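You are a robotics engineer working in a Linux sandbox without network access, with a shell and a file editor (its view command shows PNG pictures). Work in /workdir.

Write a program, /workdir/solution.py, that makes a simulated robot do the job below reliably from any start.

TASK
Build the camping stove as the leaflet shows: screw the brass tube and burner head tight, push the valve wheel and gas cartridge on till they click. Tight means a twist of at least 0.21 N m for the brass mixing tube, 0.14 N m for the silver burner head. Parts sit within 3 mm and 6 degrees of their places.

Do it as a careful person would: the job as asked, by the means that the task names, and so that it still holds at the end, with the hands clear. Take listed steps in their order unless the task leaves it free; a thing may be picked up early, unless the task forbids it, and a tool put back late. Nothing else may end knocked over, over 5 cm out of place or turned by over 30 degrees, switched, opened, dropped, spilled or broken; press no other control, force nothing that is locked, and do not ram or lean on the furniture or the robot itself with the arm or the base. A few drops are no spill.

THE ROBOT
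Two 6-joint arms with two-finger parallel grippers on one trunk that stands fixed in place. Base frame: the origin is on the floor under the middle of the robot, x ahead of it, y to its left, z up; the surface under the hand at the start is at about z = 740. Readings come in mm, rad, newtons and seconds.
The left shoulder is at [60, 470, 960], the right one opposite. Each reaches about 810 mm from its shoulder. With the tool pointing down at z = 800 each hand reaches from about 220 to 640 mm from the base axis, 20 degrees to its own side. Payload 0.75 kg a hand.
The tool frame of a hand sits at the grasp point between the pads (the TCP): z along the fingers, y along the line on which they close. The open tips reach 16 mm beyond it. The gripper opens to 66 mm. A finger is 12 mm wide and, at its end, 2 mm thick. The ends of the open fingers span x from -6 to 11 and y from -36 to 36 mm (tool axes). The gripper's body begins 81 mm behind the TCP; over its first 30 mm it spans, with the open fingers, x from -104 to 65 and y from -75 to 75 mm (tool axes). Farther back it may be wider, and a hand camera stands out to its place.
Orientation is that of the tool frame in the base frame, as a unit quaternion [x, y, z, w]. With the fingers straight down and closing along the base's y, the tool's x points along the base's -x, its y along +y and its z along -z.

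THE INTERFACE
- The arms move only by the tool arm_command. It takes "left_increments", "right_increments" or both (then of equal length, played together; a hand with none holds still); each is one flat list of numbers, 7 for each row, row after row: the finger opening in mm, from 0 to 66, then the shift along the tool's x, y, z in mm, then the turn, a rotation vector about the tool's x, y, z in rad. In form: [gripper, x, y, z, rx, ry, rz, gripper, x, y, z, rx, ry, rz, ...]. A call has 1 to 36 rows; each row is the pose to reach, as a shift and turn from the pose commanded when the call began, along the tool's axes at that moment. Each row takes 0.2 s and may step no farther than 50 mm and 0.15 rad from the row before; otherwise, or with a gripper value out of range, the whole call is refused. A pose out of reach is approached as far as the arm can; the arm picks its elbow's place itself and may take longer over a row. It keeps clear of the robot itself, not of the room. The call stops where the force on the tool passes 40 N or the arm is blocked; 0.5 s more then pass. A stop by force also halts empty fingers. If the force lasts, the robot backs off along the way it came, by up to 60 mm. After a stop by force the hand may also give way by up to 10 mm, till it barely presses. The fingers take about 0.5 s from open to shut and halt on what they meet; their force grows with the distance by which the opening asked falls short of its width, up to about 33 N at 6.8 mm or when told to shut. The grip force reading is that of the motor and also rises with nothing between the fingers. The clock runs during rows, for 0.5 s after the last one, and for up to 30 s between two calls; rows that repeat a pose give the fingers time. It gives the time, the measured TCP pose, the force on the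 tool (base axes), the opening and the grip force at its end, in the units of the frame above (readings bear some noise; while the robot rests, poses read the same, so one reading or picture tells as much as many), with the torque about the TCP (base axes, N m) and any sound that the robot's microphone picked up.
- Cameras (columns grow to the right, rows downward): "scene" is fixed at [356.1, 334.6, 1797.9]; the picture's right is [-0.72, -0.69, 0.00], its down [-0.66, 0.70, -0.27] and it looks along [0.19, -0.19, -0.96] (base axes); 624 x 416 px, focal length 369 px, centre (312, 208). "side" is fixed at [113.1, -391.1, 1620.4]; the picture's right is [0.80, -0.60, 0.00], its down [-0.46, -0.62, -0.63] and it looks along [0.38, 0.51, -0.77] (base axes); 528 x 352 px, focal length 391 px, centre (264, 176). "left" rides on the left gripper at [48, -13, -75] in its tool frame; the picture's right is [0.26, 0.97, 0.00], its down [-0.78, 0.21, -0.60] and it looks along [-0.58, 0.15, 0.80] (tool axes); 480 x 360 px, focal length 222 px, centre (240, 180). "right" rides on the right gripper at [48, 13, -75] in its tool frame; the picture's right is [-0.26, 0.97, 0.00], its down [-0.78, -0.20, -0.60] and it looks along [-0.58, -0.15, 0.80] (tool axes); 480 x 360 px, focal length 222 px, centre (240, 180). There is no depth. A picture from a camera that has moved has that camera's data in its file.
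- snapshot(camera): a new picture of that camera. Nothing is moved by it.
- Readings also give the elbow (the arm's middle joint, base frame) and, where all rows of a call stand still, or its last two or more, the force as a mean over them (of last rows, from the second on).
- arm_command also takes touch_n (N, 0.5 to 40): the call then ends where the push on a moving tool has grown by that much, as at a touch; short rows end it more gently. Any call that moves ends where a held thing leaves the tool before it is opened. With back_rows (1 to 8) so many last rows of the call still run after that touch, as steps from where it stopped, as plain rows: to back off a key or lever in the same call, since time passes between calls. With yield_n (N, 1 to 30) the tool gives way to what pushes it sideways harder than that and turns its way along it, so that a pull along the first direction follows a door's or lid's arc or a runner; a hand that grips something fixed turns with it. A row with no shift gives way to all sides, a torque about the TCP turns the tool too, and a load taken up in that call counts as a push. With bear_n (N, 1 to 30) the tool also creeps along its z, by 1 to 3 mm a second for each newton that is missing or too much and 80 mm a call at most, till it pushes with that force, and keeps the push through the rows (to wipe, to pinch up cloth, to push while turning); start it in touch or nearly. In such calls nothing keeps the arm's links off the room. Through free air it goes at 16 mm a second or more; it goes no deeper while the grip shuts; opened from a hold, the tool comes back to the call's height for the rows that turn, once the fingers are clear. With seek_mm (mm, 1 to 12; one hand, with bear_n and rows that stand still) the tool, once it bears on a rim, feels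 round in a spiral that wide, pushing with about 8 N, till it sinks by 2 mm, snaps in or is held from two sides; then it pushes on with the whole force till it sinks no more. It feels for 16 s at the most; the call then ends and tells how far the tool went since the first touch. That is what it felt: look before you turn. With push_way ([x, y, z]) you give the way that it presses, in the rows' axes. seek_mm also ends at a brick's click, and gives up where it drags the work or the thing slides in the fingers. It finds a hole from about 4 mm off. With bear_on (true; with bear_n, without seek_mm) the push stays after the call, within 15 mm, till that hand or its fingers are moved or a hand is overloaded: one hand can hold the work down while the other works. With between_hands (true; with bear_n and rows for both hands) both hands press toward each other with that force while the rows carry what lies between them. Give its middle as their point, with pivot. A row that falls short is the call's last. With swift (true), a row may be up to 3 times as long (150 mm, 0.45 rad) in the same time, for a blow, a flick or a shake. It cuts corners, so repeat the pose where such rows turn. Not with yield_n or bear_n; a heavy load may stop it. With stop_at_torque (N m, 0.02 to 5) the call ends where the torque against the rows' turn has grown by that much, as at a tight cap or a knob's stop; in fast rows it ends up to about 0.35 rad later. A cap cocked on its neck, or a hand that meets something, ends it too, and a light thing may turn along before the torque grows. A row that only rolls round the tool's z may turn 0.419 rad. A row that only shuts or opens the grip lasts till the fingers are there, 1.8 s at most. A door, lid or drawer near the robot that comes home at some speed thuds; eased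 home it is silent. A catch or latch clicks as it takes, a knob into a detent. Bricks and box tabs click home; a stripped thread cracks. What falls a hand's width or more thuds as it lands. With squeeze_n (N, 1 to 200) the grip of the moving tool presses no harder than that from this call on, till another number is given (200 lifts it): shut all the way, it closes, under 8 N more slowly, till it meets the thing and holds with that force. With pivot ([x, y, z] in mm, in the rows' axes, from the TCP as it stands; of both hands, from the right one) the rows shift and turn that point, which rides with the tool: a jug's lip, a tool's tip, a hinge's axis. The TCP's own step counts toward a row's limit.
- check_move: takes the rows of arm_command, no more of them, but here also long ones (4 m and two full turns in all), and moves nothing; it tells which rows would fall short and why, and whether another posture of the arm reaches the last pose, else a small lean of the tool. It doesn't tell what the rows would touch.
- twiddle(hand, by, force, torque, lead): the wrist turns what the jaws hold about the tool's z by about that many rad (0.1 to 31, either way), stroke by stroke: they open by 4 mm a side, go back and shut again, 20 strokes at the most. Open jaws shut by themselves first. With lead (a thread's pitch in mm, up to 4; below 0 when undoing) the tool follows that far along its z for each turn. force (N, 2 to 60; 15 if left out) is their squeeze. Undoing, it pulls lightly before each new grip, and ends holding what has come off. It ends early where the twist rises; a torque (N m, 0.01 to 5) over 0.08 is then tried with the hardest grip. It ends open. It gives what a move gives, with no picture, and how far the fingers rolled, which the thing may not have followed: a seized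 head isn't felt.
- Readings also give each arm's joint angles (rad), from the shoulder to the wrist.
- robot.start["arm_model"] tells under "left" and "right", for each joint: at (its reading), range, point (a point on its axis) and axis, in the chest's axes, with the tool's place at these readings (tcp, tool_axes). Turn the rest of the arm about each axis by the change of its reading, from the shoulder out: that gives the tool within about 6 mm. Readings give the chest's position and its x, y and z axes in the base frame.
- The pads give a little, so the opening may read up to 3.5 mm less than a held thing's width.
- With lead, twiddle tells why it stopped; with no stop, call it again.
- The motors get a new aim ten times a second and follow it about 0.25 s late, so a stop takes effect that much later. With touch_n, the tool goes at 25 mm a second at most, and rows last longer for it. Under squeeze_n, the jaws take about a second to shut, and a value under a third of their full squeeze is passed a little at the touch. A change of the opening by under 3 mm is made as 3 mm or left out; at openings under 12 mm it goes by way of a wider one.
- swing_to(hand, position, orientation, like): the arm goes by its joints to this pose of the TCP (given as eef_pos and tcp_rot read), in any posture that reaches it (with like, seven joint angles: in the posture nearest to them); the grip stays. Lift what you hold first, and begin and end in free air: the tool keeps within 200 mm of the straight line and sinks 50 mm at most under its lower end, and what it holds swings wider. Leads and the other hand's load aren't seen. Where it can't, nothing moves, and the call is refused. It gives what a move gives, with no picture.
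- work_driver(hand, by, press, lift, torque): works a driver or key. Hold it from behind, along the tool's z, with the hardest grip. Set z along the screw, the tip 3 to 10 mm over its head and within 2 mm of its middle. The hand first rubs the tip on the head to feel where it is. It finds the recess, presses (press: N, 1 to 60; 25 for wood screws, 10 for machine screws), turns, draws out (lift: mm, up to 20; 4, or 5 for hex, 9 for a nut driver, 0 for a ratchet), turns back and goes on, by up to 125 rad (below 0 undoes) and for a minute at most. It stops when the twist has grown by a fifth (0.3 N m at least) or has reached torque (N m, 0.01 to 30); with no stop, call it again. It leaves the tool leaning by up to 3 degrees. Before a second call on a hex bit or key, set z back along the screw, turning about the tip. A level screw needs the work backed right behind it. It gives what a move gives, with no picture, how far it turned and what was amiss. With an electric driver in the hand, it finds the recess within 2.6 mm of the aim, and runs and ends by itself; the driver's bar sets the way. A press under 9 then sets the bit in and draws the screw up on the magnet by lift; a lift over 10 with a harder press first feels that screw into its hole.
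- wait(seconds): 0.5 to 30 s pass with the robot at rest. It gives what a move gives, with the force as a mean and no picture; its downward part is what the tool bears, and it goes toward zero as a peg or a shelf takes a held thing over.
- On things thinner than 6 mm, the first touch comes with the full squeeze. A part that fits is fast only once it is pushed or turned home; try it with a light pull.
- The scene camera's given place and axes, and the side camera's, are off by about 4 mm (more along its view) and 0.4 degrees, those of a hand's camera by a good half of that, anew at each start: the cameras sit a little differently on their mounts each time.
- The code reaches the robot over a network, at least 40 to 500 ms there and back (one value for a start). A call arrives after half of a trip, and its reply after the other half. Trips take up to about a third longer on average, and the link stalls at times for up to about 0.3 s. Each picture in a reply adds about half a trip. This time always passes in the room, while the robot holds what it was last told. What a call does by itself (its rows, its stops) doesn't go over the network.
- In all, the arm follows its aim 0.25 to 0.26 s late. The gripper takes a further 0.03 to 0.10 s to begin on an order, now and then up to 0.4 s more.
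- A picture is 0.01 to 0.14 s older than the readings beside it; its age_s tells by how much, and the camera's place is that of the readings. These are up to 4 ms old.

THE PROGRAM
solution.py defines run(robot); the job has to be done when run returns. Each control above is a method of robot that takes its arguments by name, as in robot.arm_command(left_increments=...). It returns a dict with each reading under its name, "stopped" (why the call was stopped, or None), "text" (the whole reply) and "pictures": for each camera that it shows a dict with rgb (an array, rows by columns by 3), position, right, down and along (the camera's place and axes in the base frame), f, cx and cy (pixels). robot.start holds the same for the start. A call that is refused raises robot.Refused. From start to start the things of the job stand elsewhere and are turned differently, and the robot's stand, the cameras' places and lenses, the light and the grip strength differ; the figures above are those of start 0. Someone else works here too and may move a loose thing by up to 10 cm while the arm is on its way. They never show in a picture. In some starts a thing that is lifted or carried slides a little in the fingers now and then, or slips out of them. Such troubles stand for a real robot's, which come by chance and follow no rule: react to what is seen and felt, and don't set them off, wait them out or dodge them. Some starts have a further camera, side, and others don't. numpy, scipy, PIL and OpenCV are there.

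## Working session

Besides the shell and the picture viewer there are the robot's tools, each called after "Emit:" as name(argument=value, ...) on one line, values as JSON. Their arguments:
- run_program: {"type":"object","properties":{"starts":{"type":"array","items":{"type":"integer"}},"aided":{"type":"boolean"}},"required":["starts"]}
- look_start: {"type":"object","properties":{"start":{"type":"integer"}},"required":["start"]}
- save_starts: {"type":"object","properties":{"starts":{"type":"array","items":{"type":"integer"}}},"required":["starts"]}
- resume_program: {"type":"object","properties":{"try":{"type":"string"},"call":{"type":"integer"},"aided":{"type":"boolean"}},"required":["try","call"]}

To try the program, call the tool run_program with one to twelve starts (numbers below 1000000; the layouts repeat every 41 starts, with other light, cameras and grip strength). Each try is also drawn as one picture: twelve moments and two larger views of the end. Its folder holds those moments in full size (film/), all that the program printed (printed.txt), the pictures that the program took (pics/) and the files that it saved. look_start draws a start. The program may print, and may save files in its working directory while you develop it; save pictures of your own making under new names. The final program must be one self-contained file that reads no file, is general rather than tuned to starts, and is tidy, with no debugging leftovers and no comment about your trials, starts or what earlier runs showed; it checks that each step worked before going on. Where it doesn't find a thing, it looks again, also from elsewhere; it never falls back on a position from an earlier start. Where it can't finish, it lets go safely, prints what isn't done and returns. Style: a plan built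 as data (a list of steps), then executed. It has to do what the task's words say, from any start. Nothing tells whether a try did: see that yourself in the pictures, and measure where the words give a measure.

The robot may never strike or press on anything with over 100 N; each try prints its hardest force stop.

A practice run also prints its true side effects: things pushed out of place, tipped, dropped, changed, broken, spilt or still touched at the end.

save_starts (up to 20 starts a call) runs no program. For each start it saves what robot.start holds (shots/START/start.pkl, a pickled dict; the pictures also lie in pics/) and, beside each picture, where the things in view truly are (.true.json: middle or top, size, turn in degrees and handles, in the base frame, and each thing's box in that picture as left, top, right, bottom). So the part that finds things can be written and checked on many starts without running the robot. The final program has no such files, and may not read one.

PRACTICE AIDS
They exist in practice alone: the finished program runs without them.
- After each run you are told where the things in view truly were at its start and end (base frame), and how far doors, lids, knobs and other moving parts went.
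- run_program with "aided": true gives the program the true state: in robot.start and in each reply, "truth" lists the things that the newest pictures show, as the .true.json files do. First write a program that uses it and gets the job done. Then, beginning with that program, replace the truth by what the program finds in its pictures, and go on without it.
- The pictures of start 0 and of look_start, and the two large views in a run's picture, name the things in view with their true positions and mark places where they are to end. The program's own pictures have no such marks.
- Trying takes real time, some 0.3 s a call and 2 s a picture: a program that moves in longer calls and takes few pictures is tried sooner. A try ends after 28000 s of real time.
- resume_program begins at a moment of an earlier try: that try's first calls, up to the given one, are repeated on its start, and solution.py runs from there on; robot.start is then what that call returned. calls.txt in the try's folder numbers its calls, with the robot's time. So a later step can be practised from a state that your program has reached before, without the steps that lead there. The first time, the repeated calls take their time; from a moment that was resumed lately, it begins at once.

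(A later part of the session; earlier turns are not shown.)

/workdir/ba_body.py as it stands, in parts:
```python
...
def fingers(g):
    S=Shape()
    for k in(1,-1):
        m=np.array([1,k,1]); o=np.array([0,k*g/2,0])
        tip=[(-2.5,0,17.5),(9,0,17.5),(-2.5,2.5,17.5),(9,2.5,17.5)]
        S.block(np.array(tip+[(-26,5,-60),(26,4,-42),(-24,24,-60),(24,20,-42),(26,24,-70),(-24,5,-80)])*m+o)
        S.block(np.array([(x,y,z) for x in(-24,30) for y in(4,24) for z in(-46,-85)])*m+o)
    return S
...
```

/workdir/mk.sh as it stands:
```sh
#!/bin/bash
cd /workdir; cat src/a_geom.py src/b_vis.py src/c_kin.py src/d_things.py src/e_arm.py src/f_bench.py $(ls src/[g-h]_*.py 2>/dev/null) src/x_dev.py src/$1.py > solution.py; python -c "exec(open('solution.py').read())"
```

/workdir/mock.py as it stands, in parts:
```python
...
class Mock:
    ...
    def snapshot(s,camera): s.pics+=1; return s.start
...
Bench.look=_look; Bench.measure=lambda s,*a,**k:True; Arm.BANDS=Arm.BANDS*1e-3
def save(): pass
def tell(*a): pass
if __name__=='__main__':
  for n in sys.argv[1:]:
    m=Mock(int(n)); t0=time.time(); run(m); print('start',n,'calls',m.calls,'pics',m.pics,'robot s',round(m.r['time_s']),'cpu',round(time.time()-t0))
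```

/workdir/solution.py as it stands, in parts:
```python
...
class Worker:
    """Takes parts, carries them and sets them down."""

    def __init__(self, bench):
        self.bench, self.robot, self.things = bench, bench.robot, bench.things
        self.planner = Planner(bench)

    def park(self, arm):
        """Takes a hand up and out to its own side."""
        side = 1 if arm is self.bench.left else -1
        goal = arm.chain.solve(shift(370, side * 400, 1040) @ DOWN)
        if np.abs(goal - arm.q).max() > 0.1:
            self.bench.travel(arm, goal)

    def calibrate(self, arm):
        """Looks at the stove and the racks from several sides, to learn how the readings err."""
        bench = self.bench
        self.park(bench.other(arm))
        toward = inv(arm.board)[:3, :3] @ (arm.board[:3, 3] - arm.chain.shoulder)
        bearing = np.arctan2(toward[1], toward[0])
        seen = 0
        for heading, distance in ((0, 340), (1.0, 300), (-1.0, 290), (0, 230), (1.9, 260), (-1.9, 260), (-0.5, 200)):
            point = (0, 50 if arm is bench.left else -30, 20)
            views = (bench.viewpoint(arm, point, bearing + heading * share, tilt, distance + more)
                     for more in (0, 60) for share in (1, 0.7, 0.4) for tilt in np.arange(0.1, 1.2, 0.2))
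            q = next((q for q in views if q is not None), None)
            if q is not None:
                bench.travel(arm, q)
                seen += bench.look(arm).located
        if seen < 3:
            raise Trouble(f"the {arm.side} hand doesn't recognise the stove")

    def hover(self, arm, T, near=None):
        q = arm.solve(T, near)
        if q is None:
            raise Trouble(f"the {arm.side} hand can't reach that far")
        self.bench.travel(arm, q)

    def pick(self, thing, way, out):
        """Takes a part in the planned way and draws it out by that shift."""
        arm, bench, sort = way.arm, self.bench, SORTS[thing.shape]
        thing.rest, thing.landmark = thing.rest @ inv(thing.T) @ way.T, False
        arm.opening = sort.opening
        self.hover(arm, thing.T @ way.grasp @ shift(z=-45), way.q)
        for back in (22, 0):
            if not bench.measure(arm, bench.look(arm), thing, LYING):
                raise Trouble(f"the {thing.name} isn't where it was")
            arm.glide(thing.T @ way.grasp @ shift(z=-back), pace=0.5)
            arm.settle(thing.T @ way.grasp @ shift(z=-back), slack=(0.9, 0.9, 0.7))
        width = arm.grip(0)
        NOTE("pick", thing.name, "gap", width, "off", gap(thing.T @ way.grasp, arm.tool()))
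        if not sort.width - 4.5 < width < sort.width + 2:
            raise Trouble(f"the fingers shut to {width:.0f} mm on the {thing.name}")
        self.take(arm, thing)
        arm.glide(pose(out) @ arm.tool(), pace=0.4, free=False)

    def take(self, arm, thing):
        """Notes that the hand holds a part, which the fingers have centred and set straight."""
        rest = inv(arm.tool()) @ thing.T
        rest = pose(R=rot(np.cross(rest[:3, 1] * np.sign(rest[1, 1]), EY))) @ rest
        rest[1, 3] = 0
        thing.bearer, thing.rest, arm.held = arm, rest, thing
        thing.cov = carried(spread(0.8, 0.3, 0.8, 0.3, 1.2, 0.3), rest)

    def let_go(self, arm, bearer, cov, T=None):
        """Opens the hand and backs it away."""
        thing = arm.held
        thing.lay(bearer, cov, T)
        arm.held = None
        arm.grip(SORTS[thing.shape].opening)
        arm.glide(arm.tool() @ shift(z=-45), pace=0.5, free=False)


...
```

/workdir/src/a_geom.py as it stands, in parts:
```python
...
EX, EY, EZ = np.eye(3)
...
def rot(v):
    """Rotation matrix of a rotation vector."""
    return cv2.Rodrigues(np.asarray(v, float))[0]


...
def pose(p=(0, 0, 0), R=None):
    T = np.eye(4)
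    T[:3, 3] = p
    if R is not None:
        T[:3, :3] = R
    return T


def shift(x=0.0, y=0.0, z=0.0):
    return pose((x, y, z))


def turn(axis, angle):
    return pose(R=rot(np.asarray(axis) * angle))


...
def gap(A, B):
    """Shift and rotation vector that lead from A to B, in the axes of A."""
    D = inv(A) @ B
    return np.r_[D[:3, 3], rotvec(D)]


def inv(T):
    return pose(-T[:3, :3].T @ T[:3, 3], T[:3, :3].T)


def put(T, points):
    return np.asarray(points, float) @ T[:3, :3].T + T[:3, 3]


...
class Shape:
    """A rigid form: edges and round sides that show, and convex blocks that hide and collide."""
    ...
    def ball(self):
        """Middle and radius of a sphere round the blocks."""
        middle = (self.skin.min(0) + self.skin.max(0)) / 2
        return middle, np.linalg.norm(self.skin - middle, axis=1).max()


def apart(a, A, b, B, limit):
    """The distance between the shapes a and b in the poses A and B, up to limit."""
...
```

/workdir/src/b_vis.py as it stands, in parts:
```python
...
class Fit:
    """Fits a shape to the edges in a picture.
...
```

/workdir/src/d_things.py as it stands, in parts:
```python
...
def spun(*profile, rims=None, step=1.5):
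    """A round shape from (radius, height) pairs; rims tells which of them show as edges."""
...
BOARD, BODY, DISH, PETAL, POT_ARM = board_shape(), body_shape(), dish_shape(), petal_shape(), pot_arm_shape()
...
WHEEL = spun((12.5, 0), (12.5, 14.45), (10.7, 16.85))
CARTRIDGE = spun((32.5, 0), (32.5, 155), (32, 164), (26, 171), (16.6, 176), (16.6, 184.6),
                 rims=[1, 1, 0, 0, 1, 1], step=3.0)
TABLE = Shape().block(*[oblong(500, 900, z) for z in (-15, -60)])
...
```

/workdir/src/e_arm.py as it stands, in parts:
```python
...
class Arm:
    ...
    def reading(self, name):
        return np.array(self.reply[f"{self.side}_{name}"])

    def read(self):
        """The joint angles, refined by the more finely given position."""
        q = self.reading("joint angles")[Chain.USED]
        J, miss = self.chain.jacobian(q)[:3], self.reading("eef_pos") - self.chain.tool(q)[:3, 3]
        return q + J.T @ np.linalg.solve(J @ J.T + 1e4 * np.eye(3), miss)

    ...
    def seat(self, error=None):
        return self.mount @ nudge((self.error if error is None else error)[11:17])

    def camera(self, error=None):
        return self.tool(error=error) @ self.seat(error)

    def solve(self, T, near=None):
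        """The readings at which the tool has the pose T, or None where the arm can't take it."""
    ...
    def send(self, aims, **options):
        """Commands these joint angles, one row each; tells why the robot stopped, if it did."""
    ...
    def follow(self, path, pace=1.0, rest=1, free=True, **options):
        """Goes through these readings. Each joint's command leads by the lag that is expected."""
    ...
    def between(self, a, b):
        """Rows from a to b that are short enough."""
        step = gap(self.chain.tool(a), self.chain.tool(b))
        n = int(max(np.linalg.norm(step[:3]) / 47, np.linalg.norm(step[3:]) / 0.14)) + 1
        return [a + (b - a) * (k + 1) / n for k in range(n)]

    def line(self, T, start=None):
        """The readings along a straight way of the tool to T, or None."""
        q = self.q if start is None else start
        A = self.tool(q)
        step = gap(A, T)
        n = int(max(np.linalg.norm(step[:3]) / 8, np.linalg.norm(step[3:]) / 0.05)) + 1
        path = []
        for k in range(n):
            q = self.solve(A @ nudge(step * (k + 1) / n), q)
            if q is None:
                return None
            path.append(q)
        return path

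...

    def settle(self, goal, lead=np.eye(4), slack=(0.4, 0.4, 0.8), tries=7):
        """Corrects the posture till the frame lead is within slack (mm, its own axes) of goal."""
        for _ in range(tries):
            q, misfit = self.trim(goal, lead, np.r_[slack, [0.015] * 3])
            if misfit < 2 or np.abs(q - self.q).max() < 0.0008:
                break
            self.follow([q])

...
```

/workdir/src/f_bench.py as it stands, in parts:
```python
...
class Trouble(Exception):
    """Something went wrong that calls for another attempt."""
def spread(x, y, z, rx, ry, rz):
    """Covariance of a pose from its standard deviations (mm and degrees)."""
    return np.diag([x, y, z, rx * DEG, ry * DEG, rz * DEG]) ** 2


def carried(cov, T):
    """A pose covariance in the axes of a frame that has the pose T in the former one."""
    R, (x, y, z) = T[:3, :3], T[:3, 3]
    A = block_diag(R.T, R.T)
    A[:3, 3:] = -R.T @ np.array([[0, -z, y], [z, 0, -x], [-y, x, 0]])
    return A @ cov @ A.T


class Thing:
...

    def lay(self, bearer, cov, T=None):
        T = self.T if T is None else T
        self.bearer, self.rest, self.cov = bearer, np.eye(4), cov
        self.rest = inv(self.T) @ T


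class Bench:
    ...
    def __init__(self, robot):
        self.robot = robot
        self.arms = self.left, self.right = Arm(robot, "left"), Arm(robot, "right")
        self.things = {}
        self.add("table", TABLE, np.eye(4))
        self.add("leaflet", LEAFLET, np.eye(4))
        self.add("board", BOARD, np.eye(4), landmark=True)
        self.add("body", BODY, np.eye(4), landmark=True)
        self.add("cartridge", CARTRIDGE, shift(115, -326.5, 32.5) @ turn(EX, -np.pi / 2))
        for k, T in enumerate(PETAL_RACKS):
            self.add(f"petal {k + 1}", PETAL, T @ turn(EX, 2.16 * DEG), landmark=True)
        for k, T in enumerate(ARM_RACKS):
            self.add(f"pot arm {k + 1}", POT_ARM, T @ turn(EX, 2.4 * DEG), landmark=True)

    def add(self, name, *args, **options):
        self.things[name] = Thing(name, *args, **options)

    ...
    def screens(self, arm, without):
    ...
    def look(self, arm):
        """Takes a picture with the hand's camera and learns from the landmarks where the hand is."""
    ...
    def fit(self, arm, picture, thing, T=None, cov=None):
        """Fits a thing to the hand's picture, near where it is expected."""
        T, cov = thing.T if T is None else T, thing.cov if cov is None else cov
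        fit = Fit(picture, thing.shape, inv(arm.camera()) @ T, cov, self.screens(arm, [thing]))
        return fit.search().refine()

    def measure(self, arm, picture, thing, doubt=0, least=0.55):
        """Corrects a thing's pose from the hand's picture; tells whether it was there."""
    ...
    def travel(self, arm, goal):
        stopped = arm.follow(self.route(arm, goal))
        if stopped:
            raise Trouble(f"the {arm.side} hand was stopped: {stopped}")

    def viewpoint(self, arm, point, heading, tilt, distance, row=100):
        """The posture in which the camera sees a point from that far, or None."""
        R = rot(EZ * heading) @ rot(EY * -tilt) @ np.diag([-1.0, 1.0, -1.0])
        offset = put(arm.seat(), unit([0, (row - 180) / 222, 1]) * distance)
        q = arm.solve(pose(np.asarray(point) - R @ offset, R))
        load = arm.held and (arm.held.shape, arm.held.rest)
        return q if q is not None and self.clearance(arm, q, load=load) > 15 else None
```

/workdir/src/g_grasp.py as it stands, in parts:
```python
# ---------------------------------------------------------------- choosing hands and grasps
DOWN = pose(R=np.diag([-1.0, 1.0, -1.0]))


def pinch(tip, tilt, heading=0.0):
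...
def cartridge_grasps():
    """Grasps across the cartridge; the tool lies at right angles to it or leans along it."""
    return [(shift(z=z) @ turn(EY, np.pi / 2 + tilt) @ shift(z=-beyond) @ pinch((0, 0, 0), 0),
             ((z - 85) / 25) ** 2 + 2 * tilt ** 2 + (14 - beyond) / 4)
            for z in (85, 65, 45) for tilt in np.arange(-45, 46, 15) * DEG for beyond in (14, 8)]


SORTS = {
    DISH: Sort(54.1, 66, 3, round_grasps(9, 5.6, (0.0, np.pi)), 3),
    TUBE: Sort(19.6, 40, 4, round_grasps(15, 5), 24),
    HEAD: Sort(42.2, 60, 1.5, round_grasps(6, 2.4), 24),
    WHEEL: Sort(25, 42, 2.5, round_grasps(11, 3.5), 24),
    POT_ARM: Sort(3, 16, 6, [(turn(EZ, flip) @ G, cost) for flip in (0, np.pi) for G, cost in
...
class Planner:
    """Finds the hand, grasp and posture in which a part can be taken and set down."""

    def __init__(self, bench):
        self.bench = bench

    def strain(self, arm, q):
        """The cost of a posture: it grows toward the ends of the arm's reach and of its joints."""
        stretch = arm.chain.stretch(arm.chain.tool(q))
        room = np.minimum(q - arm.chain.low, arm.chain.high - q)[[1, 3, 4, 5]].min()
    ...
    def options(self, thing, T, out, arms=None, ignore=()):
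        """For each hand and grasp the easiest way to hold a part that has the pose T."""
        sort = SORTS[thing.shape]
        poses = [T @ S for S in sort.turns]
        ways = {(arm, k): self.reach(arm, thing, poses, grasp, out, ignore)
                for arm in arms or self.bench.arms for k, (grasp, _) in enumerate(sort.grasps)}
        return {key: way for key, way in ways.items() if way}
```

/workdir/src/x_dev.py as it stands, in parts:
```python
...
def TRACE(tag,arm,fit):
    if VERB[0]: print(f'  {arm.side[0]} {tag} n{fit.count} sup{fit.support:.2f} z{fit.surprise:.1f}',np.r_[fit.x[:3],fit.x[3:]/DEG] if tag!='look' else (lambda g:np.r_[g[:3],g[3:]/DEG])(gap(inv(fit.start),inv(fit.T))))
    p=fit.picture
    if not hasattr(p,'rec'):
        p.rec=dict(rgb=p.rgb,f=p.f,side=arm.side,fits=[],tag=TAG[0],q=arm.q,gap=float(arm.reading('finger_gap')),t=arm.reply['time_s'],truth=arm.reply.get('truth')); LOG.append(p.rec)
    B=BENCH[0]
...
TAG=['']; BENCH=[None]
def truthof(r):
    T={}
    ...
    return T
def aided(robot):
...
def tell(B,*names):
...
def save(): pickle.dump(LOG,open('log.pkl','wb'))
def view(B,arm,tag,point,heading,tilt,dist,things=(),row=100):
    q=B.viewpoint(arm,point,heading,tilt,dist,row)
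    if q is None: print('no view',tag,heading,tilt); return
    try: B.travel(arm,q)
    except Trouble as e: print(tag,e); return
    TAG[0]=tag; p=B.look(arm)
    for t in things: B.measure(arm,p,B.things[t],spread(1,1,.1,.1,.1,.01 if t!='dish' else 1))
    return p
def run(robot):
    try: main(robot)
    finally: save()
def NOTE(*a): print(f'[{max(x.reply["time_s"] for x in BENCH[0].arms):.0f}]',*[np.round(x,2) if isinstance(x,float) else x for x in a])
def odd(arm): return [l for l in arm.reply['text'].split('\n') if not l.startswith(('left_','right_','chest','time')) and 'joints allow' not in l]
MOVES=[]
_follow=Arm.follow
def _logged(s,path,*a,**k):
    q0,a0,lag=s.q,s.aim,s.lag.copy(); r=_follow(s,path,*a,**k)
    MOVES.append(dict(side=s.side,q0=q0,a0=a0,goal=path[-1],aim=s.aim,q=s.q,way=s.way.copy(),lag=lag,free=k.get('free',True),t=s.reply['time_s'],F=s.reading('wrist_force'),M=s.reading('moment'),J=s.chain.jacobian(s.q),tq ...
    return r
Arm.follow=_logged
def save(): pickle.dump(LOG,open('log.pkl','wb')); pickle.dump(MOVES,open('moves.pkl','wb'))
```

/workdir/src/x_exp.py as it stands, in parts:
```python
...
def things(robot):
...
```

```bash
cd /workdir && head -12 runs/011_start25/calls.txt | cut -c1-200; tail -3 runs/011_start25/calls.txt | cut -c1-200; python - <<'E'
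import pickle
s=pickle.load(open('shots/15/start.pkl','rb'))
print(s.keys()); print(s['arm_model']['left']['range'])
import json
for t in json.load(open('shots/15/pics/000_scene.true.json'))['things']: print(t)
E
```

```text
1 4.7 s arm_command
2 5.9 s arm_command
3 9.0 s arm_command
4 9.1 s snapshot
5 13.3 s arm_command
6 13.5 s snapshot
7 18.6 s arm_command
8 19.8 s arm_command
9 19.9 s snapshot
10 23.9 s arm_command
11 24.1 s snapshot
12 29.0 s arm_command
171 364.2 s twiddle
172 364.4 s snapshot
173 365.9 s arm_command
dict_keys(['stopped', 'text', 'time_s', 'left_eef_pos', 'left_tcp_rot', 'left_wrist_force', 'left_moment', 'left_finger_gap', 'left_gripper_force', 'left_joint angles', 'left_elbow', 'right_eef_pos', 'right_tcp_rot', 'right_wrist_force', 'right_moment', 'right_finger_gap', 'right_gripper_force', 'right_joint angles', 'right_elbow', 'chest position', 'chest axes', 'pictures', 'arm_model'])
[[-3.05433, 3.05433], [-1.81514, 1.22173], [0.0, 0.0], [0.03491, 3.10669], [-3.05433, 3.05433], [-1.8326, 2.19911], [-3.05433, 3.05433]]
{'name': 'black slotted dish', 'centre': [431.0, -276.0, 763.0], 'size': [128.0, 128.0, 16.0], 'yaw': -152.0, 'tilt': 0, 'foot_top_z': [755.0, 771.0], 'box': [327, 313, 378, 365]}
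{'name': 'steel pot arm', 'centre': [324.0, 439.0, 789.0], 'size': [47.0, 3.0, 68.0], 'yaw': 0.0, 'tilt': 2, 'foot_top_z': [755.0, 823.0], 'box': [291, 60, 309, 70]}
{'name': 'steel pot arm', 'centre': [324.0, 389.0, 789.0], 'size': [47.0, 3.0, 68.0], 'yaw': 0.0, 'tilt': 2, 'foot_top_z': [755.0, 823.0], 'box': [292, 78, 310, 88]}
{'name': 'steel pot arm', 'centre': [324.0, 339.0, 789.0], 'size': [47.0, 3.0, 68.0], 'yaw': 0.0, 'tilt': 2, 'foot_top_z': [755.0, 823.0], 'box': [292, 97, 311, 105]}
{'name': 'gold wind petal', 'centre': [458.0, 474.0, 784.0], 'size': [58.0, 2.0, 58.0], 'yaw': 0.0, 'tilt': 2, 'foot_top_z': [755.0, 813.0], 'box': [340, 48, 362, 56]}
{'name': 'gold wind petal', 'centre': [458.0, 434.0, 784.0], 'size': [58.0, 2.0, 58.0], 'yaw': 0.0, 'tilt': 2, 'foot_top_z': [755.0, 813.0], 'box': [341, 62, 362, 70]}
{'name': 'gold wind petal', 'centre': [458.0, 394.0, 784.0], 'size': [58.0, 2.0, 58.0], 'yaw': 0.0, 'tilt': 2, 'foot_top_z': [755.0, 813.0], 'box': [341, 77, 363, 84]}
{'name': 'gold wind petal', 'centre': [458.0, 354.0, 784.0], 'size': [58.0, 2.0, 58.0], 'yaw': 0.0, 'tilt': 2, 'foot_top_z': [755.0, 813.0], 'box': [342, 91, 364, 98]}
{'name': 'gold wind petal', 'centre': [458.0, 314.0, 784.0], 'size': [58.0, 2.0, 58.0], 'yaw': 0.0, 'tilt': 2, 'foot_top_z': [755.0, 813.0], 'box': [342, 106, 364, 113]}
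{'name': 'gold wind petal', 'centre': [458.0, 274.0, 784.0], 'size': [58.0, 2.0, 58.0], 'yaw': 0.0, 'tilt': 2, 'foot_top_z': [755.0, 813.0], 'box': [343, 121, 365, 127]}
{'name': 'brass mixing tube', 'centre': [352.0, -150.0, 772.0], 'size': [32.0, 32.0, 35.0], 'yaw': -23.0, 'tilt': 0, 'foot_top_z': [755.0, 790.0], 'box': [313, 283, 325, 296]}
{'name': 'silver burner head', 'centre': [319.0, 68.0, 762.0], 'size': [42.0, 42.0, 14.0], 'yaw': 174.0, 'tilt': 0, 'foot_top_z': [755.0, 768.0], 'box': [295, 197, 311, 214]}
{'name': 'black valve wheel', 'centre': [431.0, -70.0, 763.0], 'size': [25.0, 25.0, 17.0], 'yaw': 19.0, 'tilt': 0, 'foot_top_z': [755.0, 772.0], 'box': [344, 252, 354, 262]}
{'name': 'blue gas cartridge', 'centre': [523.0, -83.0, 787.0], 'size': [65.0, 65.0, 187.0], 'yaw': -180.0, 'tilt': 90, 'foot_top_z': [755.0, 820.0], 'box': [373, 222, 401, 298]}
{'name': 'stove board', 'centre': [408.0, 90.0, 753.0], 'size': [880.0, 330.0, 27.0], 'yaw': -90.0, 'tilt': 0, 'foot_top_z': [740.0, 767.0], 'box': [271, 37, 410, 372]}
{'name': 'orange stove body', 'centre': [408.0, 116.0, 786.0], 'size': [175.0, 108.0, 63.0], 'yaw': -90.0, 'tilt': 0, 'foot_top_z': [755.0, 818.0], 'box': [315, 150, 359, 219]}
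```

```bash
cd /workdir && python - <<'E'
import re
def sub(f,a,b):
    s=open(f).read(); assert a in s,(f,a); open(f,'w').write(s.replace(a,b))
sub('src/d_things.py','''CARTRIDGE = spun((32.5, 0), (32.5, 155), (32, 164), (26, 171), (16.6, 176), (16.6, 184.6),
                 rims=[1, 1, 0, 0, 1, 1], step=3.0)''','''CARTRIDGE = spun((16.6, 0), (16.6, 8.6), (26, 13.6), (32, 20.6), (32.5, 29.6), (32.5, 184.6),
                 rims=[1, 1, 0, 0, 1, 1], step=3.0)''')
sub('src/f_bench.py','shift(115, -326.5, 32.5) @ turn(EX, -np.pi / 2))','shift(115, -141.9, 32.5) @ turn(EX, np.pi / 2))')
sub('src/g_grasp.py','''((z - 85) / 25) ** 2 + 2 * tilt ** 2 + (14 - beyond) / 4)
            for z in (85, 65, 45)''','''((z - 100) / 25) ** 2 + 2 * tilt ** 2 + (14 - beyond) / 4)
            for z in (100, 120, 140)''')
sub('src/f_bench.py','''    def lay(self, bearer''','''    def within(self, other):
        """Whether this is the other thing or is borne by it."""
        return self is other or isinstance(self.bearer, Thing) and self.bearer.within(other)

    def lay(self, bearer''')
sub('src/f_bench.py','''        """Fits a thing to the hand's picture, near where it is expected."""
        T, cov = thing.T if T is None else T, thing.cov if cov is None else cov
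        fit = Fit(picture, thing.shape, inv(arm.camera()) @ T, cov, self.screens(arm, [thing]))
''','''        """Fits a thing, with all that it bears, to the hand's picture, near where it is expected."""
        T, cov = thing.T if T is None else T, thing.cov if cov is None else cov
        parts = [part for part in self.things.values() if part.within(thing)]
        shape = Shape(thing.shape.step)
        for part in parts:
            shape.add(part.shape, inv(thing.T) @ part.T)
        fit = Fit(picture, shape, inv(arm.camera()) @ T, cov, self.screens(arm, parts))
''')
sub('src/e_arm.py','''        """The readings along a straight way of the tool to T, or None."""''','''        """The readings along a straight way of the tool to T, and whether the arm gets all the way."""''')
sub('src/e_arm.py','''            if q is None:
                return None
            path.append(q)
        return path

    def glide(self, T, **options):
        """Moves the tool straight to T."""
        path = self.line(T)
        if path is None:
            raise Trouble(f"the {self.side} hand can't reach that far")
        return self.follow(path, **options)
''','''            if q is None:
                break
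            path.append(q)
        return path, len(path) == n

    def glide(self, T, partly=False, **options):
        """Moves the tool straight to T, or, if partly will do, as far as it gets."""
        path, whole = self.line(T)
        if not (whole or partly):
            raise Trouble(f"the {self.side} hand can't reach that far")
        return self.follow(path, **options) if path else None

    def relax(self):
        """Commands the posture that the arm has come to, so that it no longer presses."""
        self.send(self.between(self.aim, self.q + self.lag[:, 0]))
        self.way = np.zeros(6)
''')
sub('src/e_arm.py','slack=(0.4, 0.4, 0.8), tries=7','slack=(0.7, 0.7, 0.9), tries=3')
sub('src/g_grasp.py','''        ways = {(arm, k): self.reach(arm, thing, poses, grasp, out, ignore)
                for arm in arms or self.bench.arms for k, (grasp, _) in enumerate(sort.grasps)}
        return {key: way for key, way in ways.items() if way}
''','''        ways = {}
        for arm in arms or self.bench.arms:
            for k, (grasp, cost) in enumerate(sort.grasps):
                way = self.reach(arm, thing, poses, grasp, out, ignore)
                if way:
                    way.cost += cost / 2
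                    ways[arm, k] = way
        return ways

    def direct(self, takes, sets):
        """The best pair of ways with the same hand and grasp, as (cost, way to take, way to set down)."""
        pairs = [(takes[key].cost + sets[key].cost, takes[key], sets[key]) for key in takes if key in sets]
        return min(pairs, key=lambda pair: pair[0], default=(np.inf, None, None))

    def halt(self, thing, takes, sets):
        """The best free spot on the board for a change of hands, as (cost, way to take, way to set down)."""
        bench = self.bench
        others = [other for other in bench.things.values() if other is not thing and other.shape is not TABLE]
        reach = thing.shape.ball[1]
        spots = [shift(x, y) @ pose(R=thing.T[:3, :3]) for x in np.arange(reach - 160, 160 - reach, 15)
                 for y in range(-400, 120, 15)]
        spots.sort(key=lambda T: max(np.linalg.norm((arm.board @ T)[:3, 3] - arm.chain.shoulder) for arm in bench.arms))
        free = (T for T in spots if all(apart(thing.shape, shift(z=z) @ T, other.shape, other.T, 20) >= 20
                                        for other in others for z in (21,))
                and all(apart(thing.shape, T, other.shape, other.T, 20) >= 20 for other in others
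                        if other.shape is not BOARD))
        best = np.inf, None, None
        for T in itertools.islice(free, 0, 12, 4):
            there = self.options(thing, T, LIFT)
            cost, take, put_down = self.direct(takes, there)
            best = min(best, (cost + self.direct(there, sets)[0], take, put_down), key=lambda plan: plan[0])
        return best
''')
sub('src/g_grasp.py','''DOWN = pose(R=np.diag([-1.0, 1.0, -1.0]))
''','''DOWN = pose(R=np.diag([-1.0, 1.0, -1.0]))
LIFT = np.array([0, 0, 22.0])
''')
E
cat > src/h_skill.py <<'E'


# ---------------------------------------------------------------- skills
LYING = spread(1.0, 1.0, 0.2, 0.2, 0.2, 1.0)
NESTED = spread(0.7, 0.7, 0.4, 0.15, 0.15, 0.5)
FIRM = spread(0.1, 0.1, 0.1, 0.1, 0.1, 0.1)


class Seat:
    """Where a part belongs on its bearer, which guides it over the last depth mm along -z."""

    def __init__(self, bearer, rest, depth):
        self.bearer, self.rest, self.depth = bearer, rest, depth

    @property
    def T(self):
        return self.bearer.T @ self.rest


class Worker:
    """Takes parts, carries them and sets them down."""

    def __init__(self, bench):
        self.bench, self.robot, self.things = bench, bench.robot, bench.things
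        self.planner = Planner(bench)

    def park(self, arm):
        """Takes a hand up and out to its own side."""
        side = 1 if arm is self.bench.left else -1
        goal = arm.chain.solve(shift(370, side * 400, 1040) @ DOWN)
        if np.abs(goal - arm.q).max() > 0.1:
            self.bench.travel(arm, goal)

    def calibrate(self, arm):
        """Looks at the stove and the racks from several sides, to learn how the readings err."""
        bench = self.bench
        self.park(bench.other(arm))
        toward = inv(arm.board)[:3, :3] @ (arm.board[:3, 3] - arm.chain.shoulder)
        bearing = np.arctan2(toward[1], toward[0])
        seen = 0
        for heading, distance in ((0, 340), (1.0, 300), (-1.0, 290), (0, 230), (1.9, 260), (-1.9, 260), (-0.5, 200)):
            point = (0, 50 if arm is bench.left else -30, 20)
            views = (bench.viewpoint(arm, point, bearing + heading * share, tilt, distance + more)
                     for more in (0, 60) for share in (1, 0.7, 0.4) for tilt in np.arange(0.1, 1.2, 0.2))
            q = next((q for q in views if q is not None), None)
            if q is not None:
                bench.travel(arm, q)
                seen += bench.look(arm).located
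        if seen < 3:
            raise Trouble(f"the {arm.side} hand doesn't recognise the stove")

    def hover(self, arm, T, near=None):
        q = arm.solve(T, near)
        if q is None:
            raise Trouble(f"the {arm.side} hand can't reach that far")
        self.bench.travel(arm, q)

    def pick(self, thing, way):
        """Takes a part in the planned way and lifts it."""
        arm, bench, sort = way.arm, self.bench, SORTS[thing.shape]
        thing.rest, thing.landmark = thing.rest @ inv(thing.T) @ way.T, False
        self.park(bench.other(arm))
        arm.opening = sort.opening
        self.hover(arm, thing.T @ way.grasp @ shift(z=-45), way.q)
        for back in (20, 0):
            if not bench.measure(arm, bench.look(arm), thing, LYING):
                raise Trouble(f"the {thing.name} isn't where it was")
            arm.glide(thing.T @ way.grasp @ shift(z=-back), pace=0.5)
        arm.settle(thing.T @ way.grasp)
        width = arm.grip(0)
        NOTE("pick", arm.side, thing.name, "gap", width, "off", gap(thing.T @ way.grasp, arm.tool()))
        if not sort.width - 4.5 < width < sort.width + 2:
            raise Trouble(f"the fingers shut to {width:.0f} mm on the {thing.name}")
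        self.take(arm, thing)
        arm.glide(pose(LIFT) @ arm.tool(), pace=0.4, free=False)

    def take(self, arm, thing):
        """Notes that the hand holds a part, which the fingers have centred and set straight."""
        rest = inv(arm.tool()) @ thing.T
        grip = put(inv(rest), (3, 0, 10)) * [1, 0, 1] * (thing.shape in (PETAL, POT_ARM))
        grip[2] = put(inv(rest), (3, 0, 10))[2]
        at = put(rest, grip) * [1, 0, 1]
        rest = pose(R=rot(np.cross(rest[:3, 1] * np.sign(rest[1, 1]), EY))) @ rest
        rest[:3, 3] += at - put(rest, grip)
        thing.bearer, thing.rest, arm.held = arm, rest, thing
        thing.cov = self.in_hand(thing, 0.6, 0.8)

    def in_hand(self, thing, slide, swing):
        """The doubt about a held part that may slide (mm) and swing (degrees) between the pads."""
        return carried(spread(slide, 0.3, slide, 0.4, swing, 0.4), shift(-3, 0, -10) @ thing.rest)

    def let_go(self, arm, bearer, cov, T=None):
        """Opens the hand and backs it away."""
        thing = arm.held
        arm.relax()
        thing.lay(bearer, cov, T)
        arm.held = None
        arm.grip(SORTS[thing.shape].opening)
        arm.glide(arm.tool() @ shift(z=-45), partly=True, pace=0.5, free=False)

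    def set_down(self, way):
        """Stands the held part on the board."""
        arm, thing = way.arm, way.arm.held
        self.hover(arm, pose(LIFT) @ way.T @ inv(thing.rest), way.q)
        arm.glide(shift(z=5) @ way.T @ inv(thing.rest), pace=0.5)
        for depth in (2, 5, 8):
            arm.glide(shift(z=-depth) @ way.T @ inv(thing.rest), pace=0.25, free=False)
            if thing.T[2, 3] > 1.5 - depth:
                break
        NOTE("set down", thing.name, gap(way.T, thing.T))
        self.let_go(arm, None, spread(2, 2, 0.2, 0.2, 0.2, 2), pose(thing.T[:3, 3] * [1, 1, 0], way.T[:3, :3]))

    def fetch(self, thing, seat):
        """Gets a part into a hand that can bring it to its seat; gives the way to hold it there."""
        planner = self.planner
        sets = planner.options(thing, seat.T, seat.T[:3, 2] * (seat.depth + 8))
        for change in (3, np.inf):
            takes = planner.options(thing, thing.T, LIFT)
            if not takes or not sets:
                break
            cost, take, way = planner.direct(takes, sets)
            if cost > change + sum(min(way.cost for way in ways.values()) for ways in (takes, sets)):
                relay, first, halt = planner.halt(thing, takes, sets)
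                NOTE("relay", relay, "direct", cost)
                if relay + 1 < cost:
                    self.pick(thing, first)
                    self.set_down(halt)
                    continue
            if take:
                self.pick(thing, take)
                return way
        raise Trouble(f"no hand can bring the {thing.name} to its place")

    def sight(self, arm, seat):
        """Looks where the seat is, and how the held part sits in the fingers."""
        bench, thing = self.bench, arm.held
        picture = bench.look(arm)
        bench.measure(arm, picture, self.things["body"], NESTED, least=0.4)
        if seat.bearer.shape is DISH:
            bench.measure(arm, picture, seat.bearer, spread(0.2, 0.2, 0.1, 0.1, 0.1, 0.5), least=0.4)
        TRACE("wide", arm, bench.fit(arm, picture, thing, cov=self.in_hand(thing, 3, 6)))
        bench.measure(arm, picture, thing, least=0.35)

    def insert(self, way, seat):
        """Lowers the held part into its seat. Where it stands on the rim, the next likeliest spot is tried."""
        arm, thing = way.arm, way.arm.held
        seat.rest = seat.rest @ inv(seat.T) @ way.T

        def lower(aim, height, **options):
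            arm.glide(seat.T @ shift(*aim, height) @ inv(thing.rest), **options)
            NOTE("  lower", aim, height, "->", gap(seat.T, thing.T) * [1, 1, 1, 57, 57, 57], arm.reading("wrist_force"))
            return gap(seat.T, thing.T)[:3]

        spots = np.mgrid[-4:4.1:0.25, -4:4.1:0.25].reshape(2, -1).T
        odds, aim = (1 + (spots ** 2).sum(1) / 1.5) ** -2, np.zeros(2)
        self.hover(arm, seat.T @ shift(z=seat.depth + 18) @ inv(thing.rest), way.q)
        self.sight(arm, seat)
        for _ in range(12):
            lower(aim, seat.depth + 9, pace=0.4)
            lower(aim, seat.depth + 4, pace=0.3)
            self.sight(arm, seat)
            arm.settle(seat.T @ shift(*aim, seat.depth + 3), thing.rest, slack=(0.5, 0.5, 1.5))
            for press in (6, 11):
                at = lower(aim, seat.depth - press, pace=0.2, free=False)
                if at[2] < seat.depth - 3.5:
                    return at
            odds = odds * (1 - 0.8 * np.exp(-(((spots - at[:2]) ** 2).sum(1) / 1.5) ** 2))
            aim = spots[cv2.GaussianBlur(odds.reshape(33, 33), (0, 0), 3).argmax()]
            lower(aim, seat.depth + 14, pace=0.4, free=False)
        raise Trouble(f"the {thing.name} doesn't go into its seat")

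    def press(self, arm, seat, depth, **options):
        """Pushes the held part along its seat toward depth mm beyond the end; gives the height that is left."""
        thing = arm.held
        at = gap(seat.T, thing.T)
        arm.glide(seat.T @ shift(*at[:2] / 2, -depth) @ inv(thing.rest), pace=0.2, free=False, **options)
        NOTE("  press", depth, "->", gap(seat.T, thing.T) * [1, 1, 1, 57, 57, 57], arm.reading("wrist_force"), odd(arm))
        return gap(seat.T, thing.T)[2]

    def twist(self, arm, angle, sink, **options):
        """Turns the held part about its axis, which is to sink by so many mm."""
        thing, q, path = arm.held, arm.q, []
        axis, tool = pose(thing.T[:3, 3]), arm.tool()
        for share in np.linspace(0, 1, int(abs(angle) / 0.05) + 2)[1:]:
            q = arm.solve(axis @ turn(EZ, angle * share) @ shift(z=-sink * min(1, 4 * share)) @ inv(axis) @ tool, q)
            if q is None:
                raise Trouble(f"the {arm.side} hand can't turn the {thing.name}")
            path.append(q)
        return arm.follow(path, free=False, **options)
E
python - <<'E'
s=open('/workdir/src/x_dev.py').read()
s=s.replace('''def run(robot):
    try: main(robot)
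    finally: save()
''','''class Counted:
    def __init__(s,r): s._r=r; s.n=0; s.start=r.start; s.Refused=r.Refused
    def __getattr__(s,k):
        f=getattr(s._r,k)
        def g(*a,**kw):
            out=f(*a,**kw); s.n+=1; return out
        return g
def run(robot):
    try: main(Counted(robot))
    finally: save()
def _ids(): return {k:v for k,v in globals().items() if isinstance(v,(Shape,type))}
def checkpoint(W,name,*more):
    ids={id(v):k for k,v in _ids().items()}; ids[id(W.robot)]='ROBOT'
    class P(pickle.Pickler):
        def persistent_id(s,o): return ids.get(id(o))
    P(open(f'ck_{name}.pkl','wb')).dump((W,W.robot.n,*more)); print('CHECKPOINT',name,'call',W.robot.n)
def resume(robot,run,name):
    import glob
    ids=_ids(); ids['ROBOT']=robot
    class U(pickle.Unpickler):
        def persistent_load(s,k): return ids[k]
    W,n,*more=U(open(glob.glob(f'/workdir/runs/{run}*/ck_{name}.pkl')[0],'rb')).load(); robot.n=n; BENCH[0]=W.bench
    return (W,*more) if more else W
''')
open('/workdir/src/x_dev.py','w').write(s)
E
cat > src/e8.py <<'E'
def main(robot):
    B=aided(robot); L,R=B.arms; W=Worker(B); P=W.planner; T=B.things; VERB[0]=0
    W.calibrate(R); W.calibrate(L); VERB[0]=1
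    body=T['body']; body.landmark=False
    checkpoint(W,'cal')
    t=T['dish']; TAG[0]='dish'; S=Seat(body,shift(z=38.44)@turn(EZ,np.pi/2),10.8); way=W.fetch(t,S); arm=way.arm
    W.insert(way,S); W.press(arm,S,4); W.let_go(arm,body,LYING,S.T); p=B.look(arm); B.measure(arm,p,body,NESTED); B.measure(arm,p,t); tell(B,'dish','body')
    checkpoint(W,'dish')
    t=T['tube']; TAG[0]='tube'; S=Seat(body,shift(z=50.44),12.3); way=W.fetch(t,S); arm=way.arm
    W.insert(way,S); W.press(arm,S,0);  W.press(arm,S,4); tell(B,'tube','body')
    checkpoint(W,'tube',S,way)
E
./mk.sh e8 && python - <<'E'
s=open('/workdir/mock.py').read()
s=s.replace("def save(): pass","def save(): pass\ndef checkpoint(*a): pass\nBench.fit=lambda *a,**k:None\ndef TRACE(*a): pass")
open('/workdir/mock.py','w').write(s)
E
python mock.py 15 0 2>&1 | cut -c1-170 | tail -50
```

```text
Traceback (most recent call last):
  File "/workdir/mock.py", line 43, in <module>
    m=Mock(int(n)); t0=time.time(); run(m); print('start',n,'calls',m.calls,'pics',m.pics,'robot s',round(m.r['time_s']),'cpu',round(time.time()-t0))
                                    ~~~^^^
  File "<string>", line 1319, in run
  File "<string>", line 1346, in main
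  File "<string>", line 1131, in calibrate
  File "/workdir/mock.py", line 34, in _look
    s.robot.pics+=1; p=type('P',(),{})(); p.located=True; return p
    ^^^^^^^^^^^^^^^
TypeError: unsupported operand type(s) for +=: 'function' and 'int'
```

```bash
cd /workdir && sed -i 's/s.robot.pics+=1;/s.robot._r.pics+=1;/' mock.py && python mock.py 15 0 2>&1 | cut -c1-170 | tail -50
```

```text
[81] relay 0.54 direct 6.73
[93] pick right dish gap 52.6 off [-0.05  0.14 -0.01 -0.    0.    0.  ]
[106] set down dish [ 0.08 -0.09 -7.97  0.    0.   -0.  ]
[130] pick left dish gap 52.6 off [ 0.01 -0.    0.01 -0.    0.   -0.  ]
[139]   lower [0. 0.] 19.8 -> [ 0.01  0.01 19.8   0.   -0.    0.  ] [ 0.5 -0.3  0.4]
[140]   lower [0. 0.] 14.8 -> [-0.03 -0.1  14.8  -0.03  0.01  0.02] [ 0.5 -0.3  0.4]
[142]   lower [0. 0.] 4.8 -> [0.   0.01 4.8  0.   0.   0.  ] [ 0.5 -0.3  0.4]
[143]   press 4 -> [ 0.    0.01 -4.    0.    0.    0.  ] [ 0.5 -0.3  0.4] ['']
[147] relay 0.16 direct 4.04
[162] pick right tube gap 18.1 off [-0.04 -0.05 -0.02  0.    0.   -0.  ]
[173] set down tube [ 0.01 -0.16 -7.97 -0.    0.    0.  ]
[199] pick left tube gap 18.1 off [ 0.   -0.02  0.01  0.    0.   -0.  ]
[206]   lower [0. 0.] 21.3 -> [ 0.    0.01 21.31 -0.   -0.    0.  ] [ 0.5 -0.3  0.4]
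[207]   lower [0. 0.] 16.3 -> [ 0.    0.01 16.3  -0.   -0.    0.  ] [ 0.5 -0.3  0.4]
[209]   lower [0. 0.] 6.3 -> [ 0.    0.01  6.3  -0.   -0.    0.  ] [ 0.5 -0.3  0.4]
[210]   press 0 -> [ 0.    0.01  0.   -0.   -0.    0.  ] [ 0.5 -0.3  0.4] ['']
[212]   press 4 -> [ 0.    0.01 -4.   -0.   -0.    0.  ] [ 0.5 -0.3  0.4] ['']
start 15 calls 88 pics 27 robot s 212 cpu 7
[86] relay inf direct inf
Traceback (most recent call last):
  File "/workdir/mock.py", line 43, in <module>
    m=Mock(int(n)); t0=time.time(); run(m); print('start',n,'calls',m.calls,'pics',m.pics,'robot s',round(m.r['time_s']),'cpu',round(time.time()-t0))
                                    ~~~^^^
  File "<string>", line 1319, in run
  File "<string>", line 1349, in main
  File "<string>", line 1215, in fetch
Trouble: no hand can bring the dish to its place
```

Emit:
run_program(starts=[15], aided=true)

```text
start 15: the program ran to its end; ended at 283 s after 128 calls; force stops 0; side effects: stove tube is still touched; picture: runs/013_start15/film.png
truly, at the start (base frame, mm): black slotted dish middle [431.0, -276.0, 763.0], turned -152.0 degrees; steel pot arm middle [324.0, 439.0, 789.0], turned 0.0 degrees; steel pot arm middle [324.0, 389.0, 789.0], turned 0.0 degrees; steel pot arm middle [324.0, 339.0, 789.0], turned 0.0 degrees; gold wind petal middle [458.0, 474.0, 784.0], turned 0.0 degrees; gold wind petal middle [458.0, 434.0, 784.0], turned 0.0 degrees; gold wind petal middle [458.0, 394.0, 784.0], turned 0.0 degrees; gold wind petal middle [458.0, 354.0, 784.0], turned 0.0 degrees; gold wind petal middle [458.0, 314.0, 784.0], turned 0.0 degrees; gold wind petal middle [458.0, 274.0, 784.0], turned 0.0 degrees; brass mixing tube middle [352.0, -150.0, 772.0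], turned -23.0 degrees; silver burner head middle [319.0, 68.0, 762.0], turned 174.0 degrees; black valve wheel middle [431.0, -70.0, 763.0], turned 19.0 degrees; blue gas cartridge middle [523.0, -83.0, 787.0], turned -180.0 degrees; stove board middle [408.0, 90.0, 753.0], turned -90.0 degrees; orange stove body middle [408.0, 116.0, 786.0], turned -90.0 degrees
truly, at the end (base frame, mm): black slotted dish middle [408.0, 149.0, 801.0], turned -90.0 degrees; steel pot arm middle [324.0, 438.0, 789.0], turned 0.0 degrees; steel pot arm middle [324.0, 388.0, 789.0], turned 0.0 degrees; steel pot arm middle [324.0, 338.0, 789.0], turned 0.0 degrees; gold wind petal middle [458.0, 474.0, 784.0], turned 0.0 degrees; gold wind petal middle [458.0, 434.0, 784.0], turned 0.0 degrees; gold wind petal middle [458.0, 394.0, 784.0], turned 0.0 degrees; gold wind petal middle [458.0, 354.0, 784.0], turned 0.0 degrees; gold wind petal middle [458.0, 314.0, 784.0], turned 0.0 degrees; gold wind petal middle [458.0, 274.0, 784.0], turned 0.0 degrees; brass mixing tube middle [408.0, 149.0, 827.0], turned 15.0 degrees; silver burner head middle [319.0, 68.0, 762.0], turned 174.0 degrees; black valve wheel middle [431.0, -70.0, 763.0], turned 19.0 degrees; blue gas cartridge middle [523.0, -84.0, 787.0], turned -179.0 degrees; orange stove body middle [408.0, 116.0, 786.0], turned -90.0 degrees; stove board middle [408.0, 90.0, 753.0], turned -90.0 degrees
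ody n28 sup0.86 z0.6 [ 0.16 -0.38  0.06 -0.01  0.01 -0.18]
  l wide n823 sup0.72 z0.1 [ 0.01  0.04 -0.01  0.   -0.01  0.01]
  l dish n823 sup0.72 z0.5 [ 0.01  0.02 -0.    0.   -0.    0.01]
[182]   lower [0. 0.] 4.8 -> [ 0.57  0.    6.15  0.07 -0.01 -0.36] [-0.1 -1.   4.6]
[184]   press 4 -> [ 0.97 -0.34 -0.04 -0.03 -0.01 -0.01] [-1.9  1.7 11.4] []
  l look n217 sup0.77 z1.5 [-0.03  0.37 -0.14 -0.03  0.03  0.02]
  l body n1094 sup0.70 z1.5 [ 0.6  -0.41 -0.49  0.06  0.21  0.11]
  l dish n996 sup0.71 z0.2 [ 0.02  0.   -0.02  0.04 -0.02  0.07]
   truth dish [ 1. -1. 46.] yaw -90.0 tilt 0 [38. 54.]
   truth body [  0. -34.  31.] yaw -90.0 tilt 0 [ 0. 63.]
CHECKPOINT dish call 84
[189] relay 0.19 direct 4.16
  r look n30 sup0.84 z0.7 [-0.12  0.04  0.43  0.01 -0.03 -0.04]
  r tube n200 sup0.73 z0.7 [-0.48 -0.34 -0.15  0.05 -0.14 -0.  ]
  r look n27 sup0.83 z0.8 [-0.11 -0.16  0.2   0.1  -0.03 -0.04]
  r tube n186 sup0.72 z0.6 [ 0.21  0.5   0.08 -0.05 -0.07  0.  ]
[215] pick right tube gap 18.5 off [ 0.69  0.12  0.62 -0.    0.    0.  ]
[227] set down tube [ 1.09 -0.57 -0.9  -0.   -0.    0.  ]
  l look n112 sup0.84 z1.1 [ 0.05 -0.04  0.32  0.12 -0.   -0.02]
  l tube n205 sup0.69 z1.6 [ 0.37  0.3  -0.12  0.44  0.02  0.01]
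  l look n30 sup0.87 z0.7 [-0.02 -0.01  0.13  0.04  0.02  0.01]
  l tube n194 sup0.61 z0.4 [ 0.02  0.25 -0.05  0.06  0.02 -0.  ]
[261] pick left tube gap 19.0 off [ 0.27 -0.48  1.14  0.    0.   -0.  ]
  l look n167 sup0.82 z0.6 [-0.04  0.07  0.03 -0.04  0.03 -0.05]
  l body n761 sup0.66 z0.6 [-0.07  0.03  0.12  0.09  0.04  0.09]
  l wide n147 sup0.70 z0.4 [-0.23  0.02  0.87  0.05 -1.35  0.  ]
  l tube n144 sup0.70 z1.3 [-0.11  0.08  0.27 -0.01 -0.85  0.  ]
[270]   lower [0. 0.] 21.3 -> [-0.88 -0.45 21.19  0.04  0.15  0.07] [-11.    9.8  -0.6]
[272]   lower [0. 0.] 16.3 -> [ 0.62 -0.55 17.2   0.03  0.03 -0.23] [ 0.8 -1.   3.4]
  l look n132 sup0.83 z0.8 [ 0.09 -0.13  0.01 -0.02  0.04 -0.01]
  l body n749 sup0.67 z0.2 [-0.03 -0.04 -0.01  0.02  0.   -0.04]
  l wide n147 sup0.72 z0.3 [-0.15 -0.05  0.59  0.04 -0.43  0.  ]
  l tube n145 sup0.71 z0.6 [-0.05 -0.01  0.18  0.02 -0.13  0.  ]
[279]   lower [0. 0.] 6.3 -> [-0.72  0.61  4.62  0.03  0.22  0.2 ] [ 1.2 -1.3  3.7]
[280]   press 0 -> [-0.92  0.56  4.11  0.15  0.23  0.07] [-0.5  0.9 13.5] []
[282]   press 4 -> [-0.4   0.86  3.71  0.17 -0.04 -0.02] [-0.6  0.7 18.1] []
   truth tube [ 0. -1. 72.] yaw 15.0 tilt 0 [54. 89.]
   truth body [  0. -34.  31.] yaw -90.0 tilt 0 [ 0. 63.]
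CHECKPOINT tube call 128
```

```bash
cd /workdir && cat > src/e9.py <<'E'
def main(robot):
    W,S,way=resume(robot,'013','tube'); B=W.bench; T=B.things; arm=way.arm; t=T['tube']; VERB[0]=0
    print('q',arm.q)
    def st(tag):
        tr=truthof(robot.snapshot(camera='scene')).get('tube',[{}])[0]
        NOTE(tag,gap(S.T,t.T)[:3],'roll',round(arm.q[5],3),'lag',(arm.aim-arm.q)[3:]*1e3,'Mz',arm.reading('moment')@arm.chain.tool(arm.q)[:3,2],'Fz',arm.reading('wrist_force')[2],'grip',float(arm.reading('gripper_force')),tr.get('yaw'),tr.get('foot_top_z'),odd(arm))
    arm.relax(); st('relaxed')
    for k in range(9):
        for j in range(4):
            W.twist(arm,-0.5,3,pace=.5); st(f'{k}.{j}')
        arm.relax(); arm.grip(30)
        rest=t.rest; W.twist(arm,2.0,0); arm.grip(0); st('regrip')
E
./mk.sh e9
```

```text
(no output)
```

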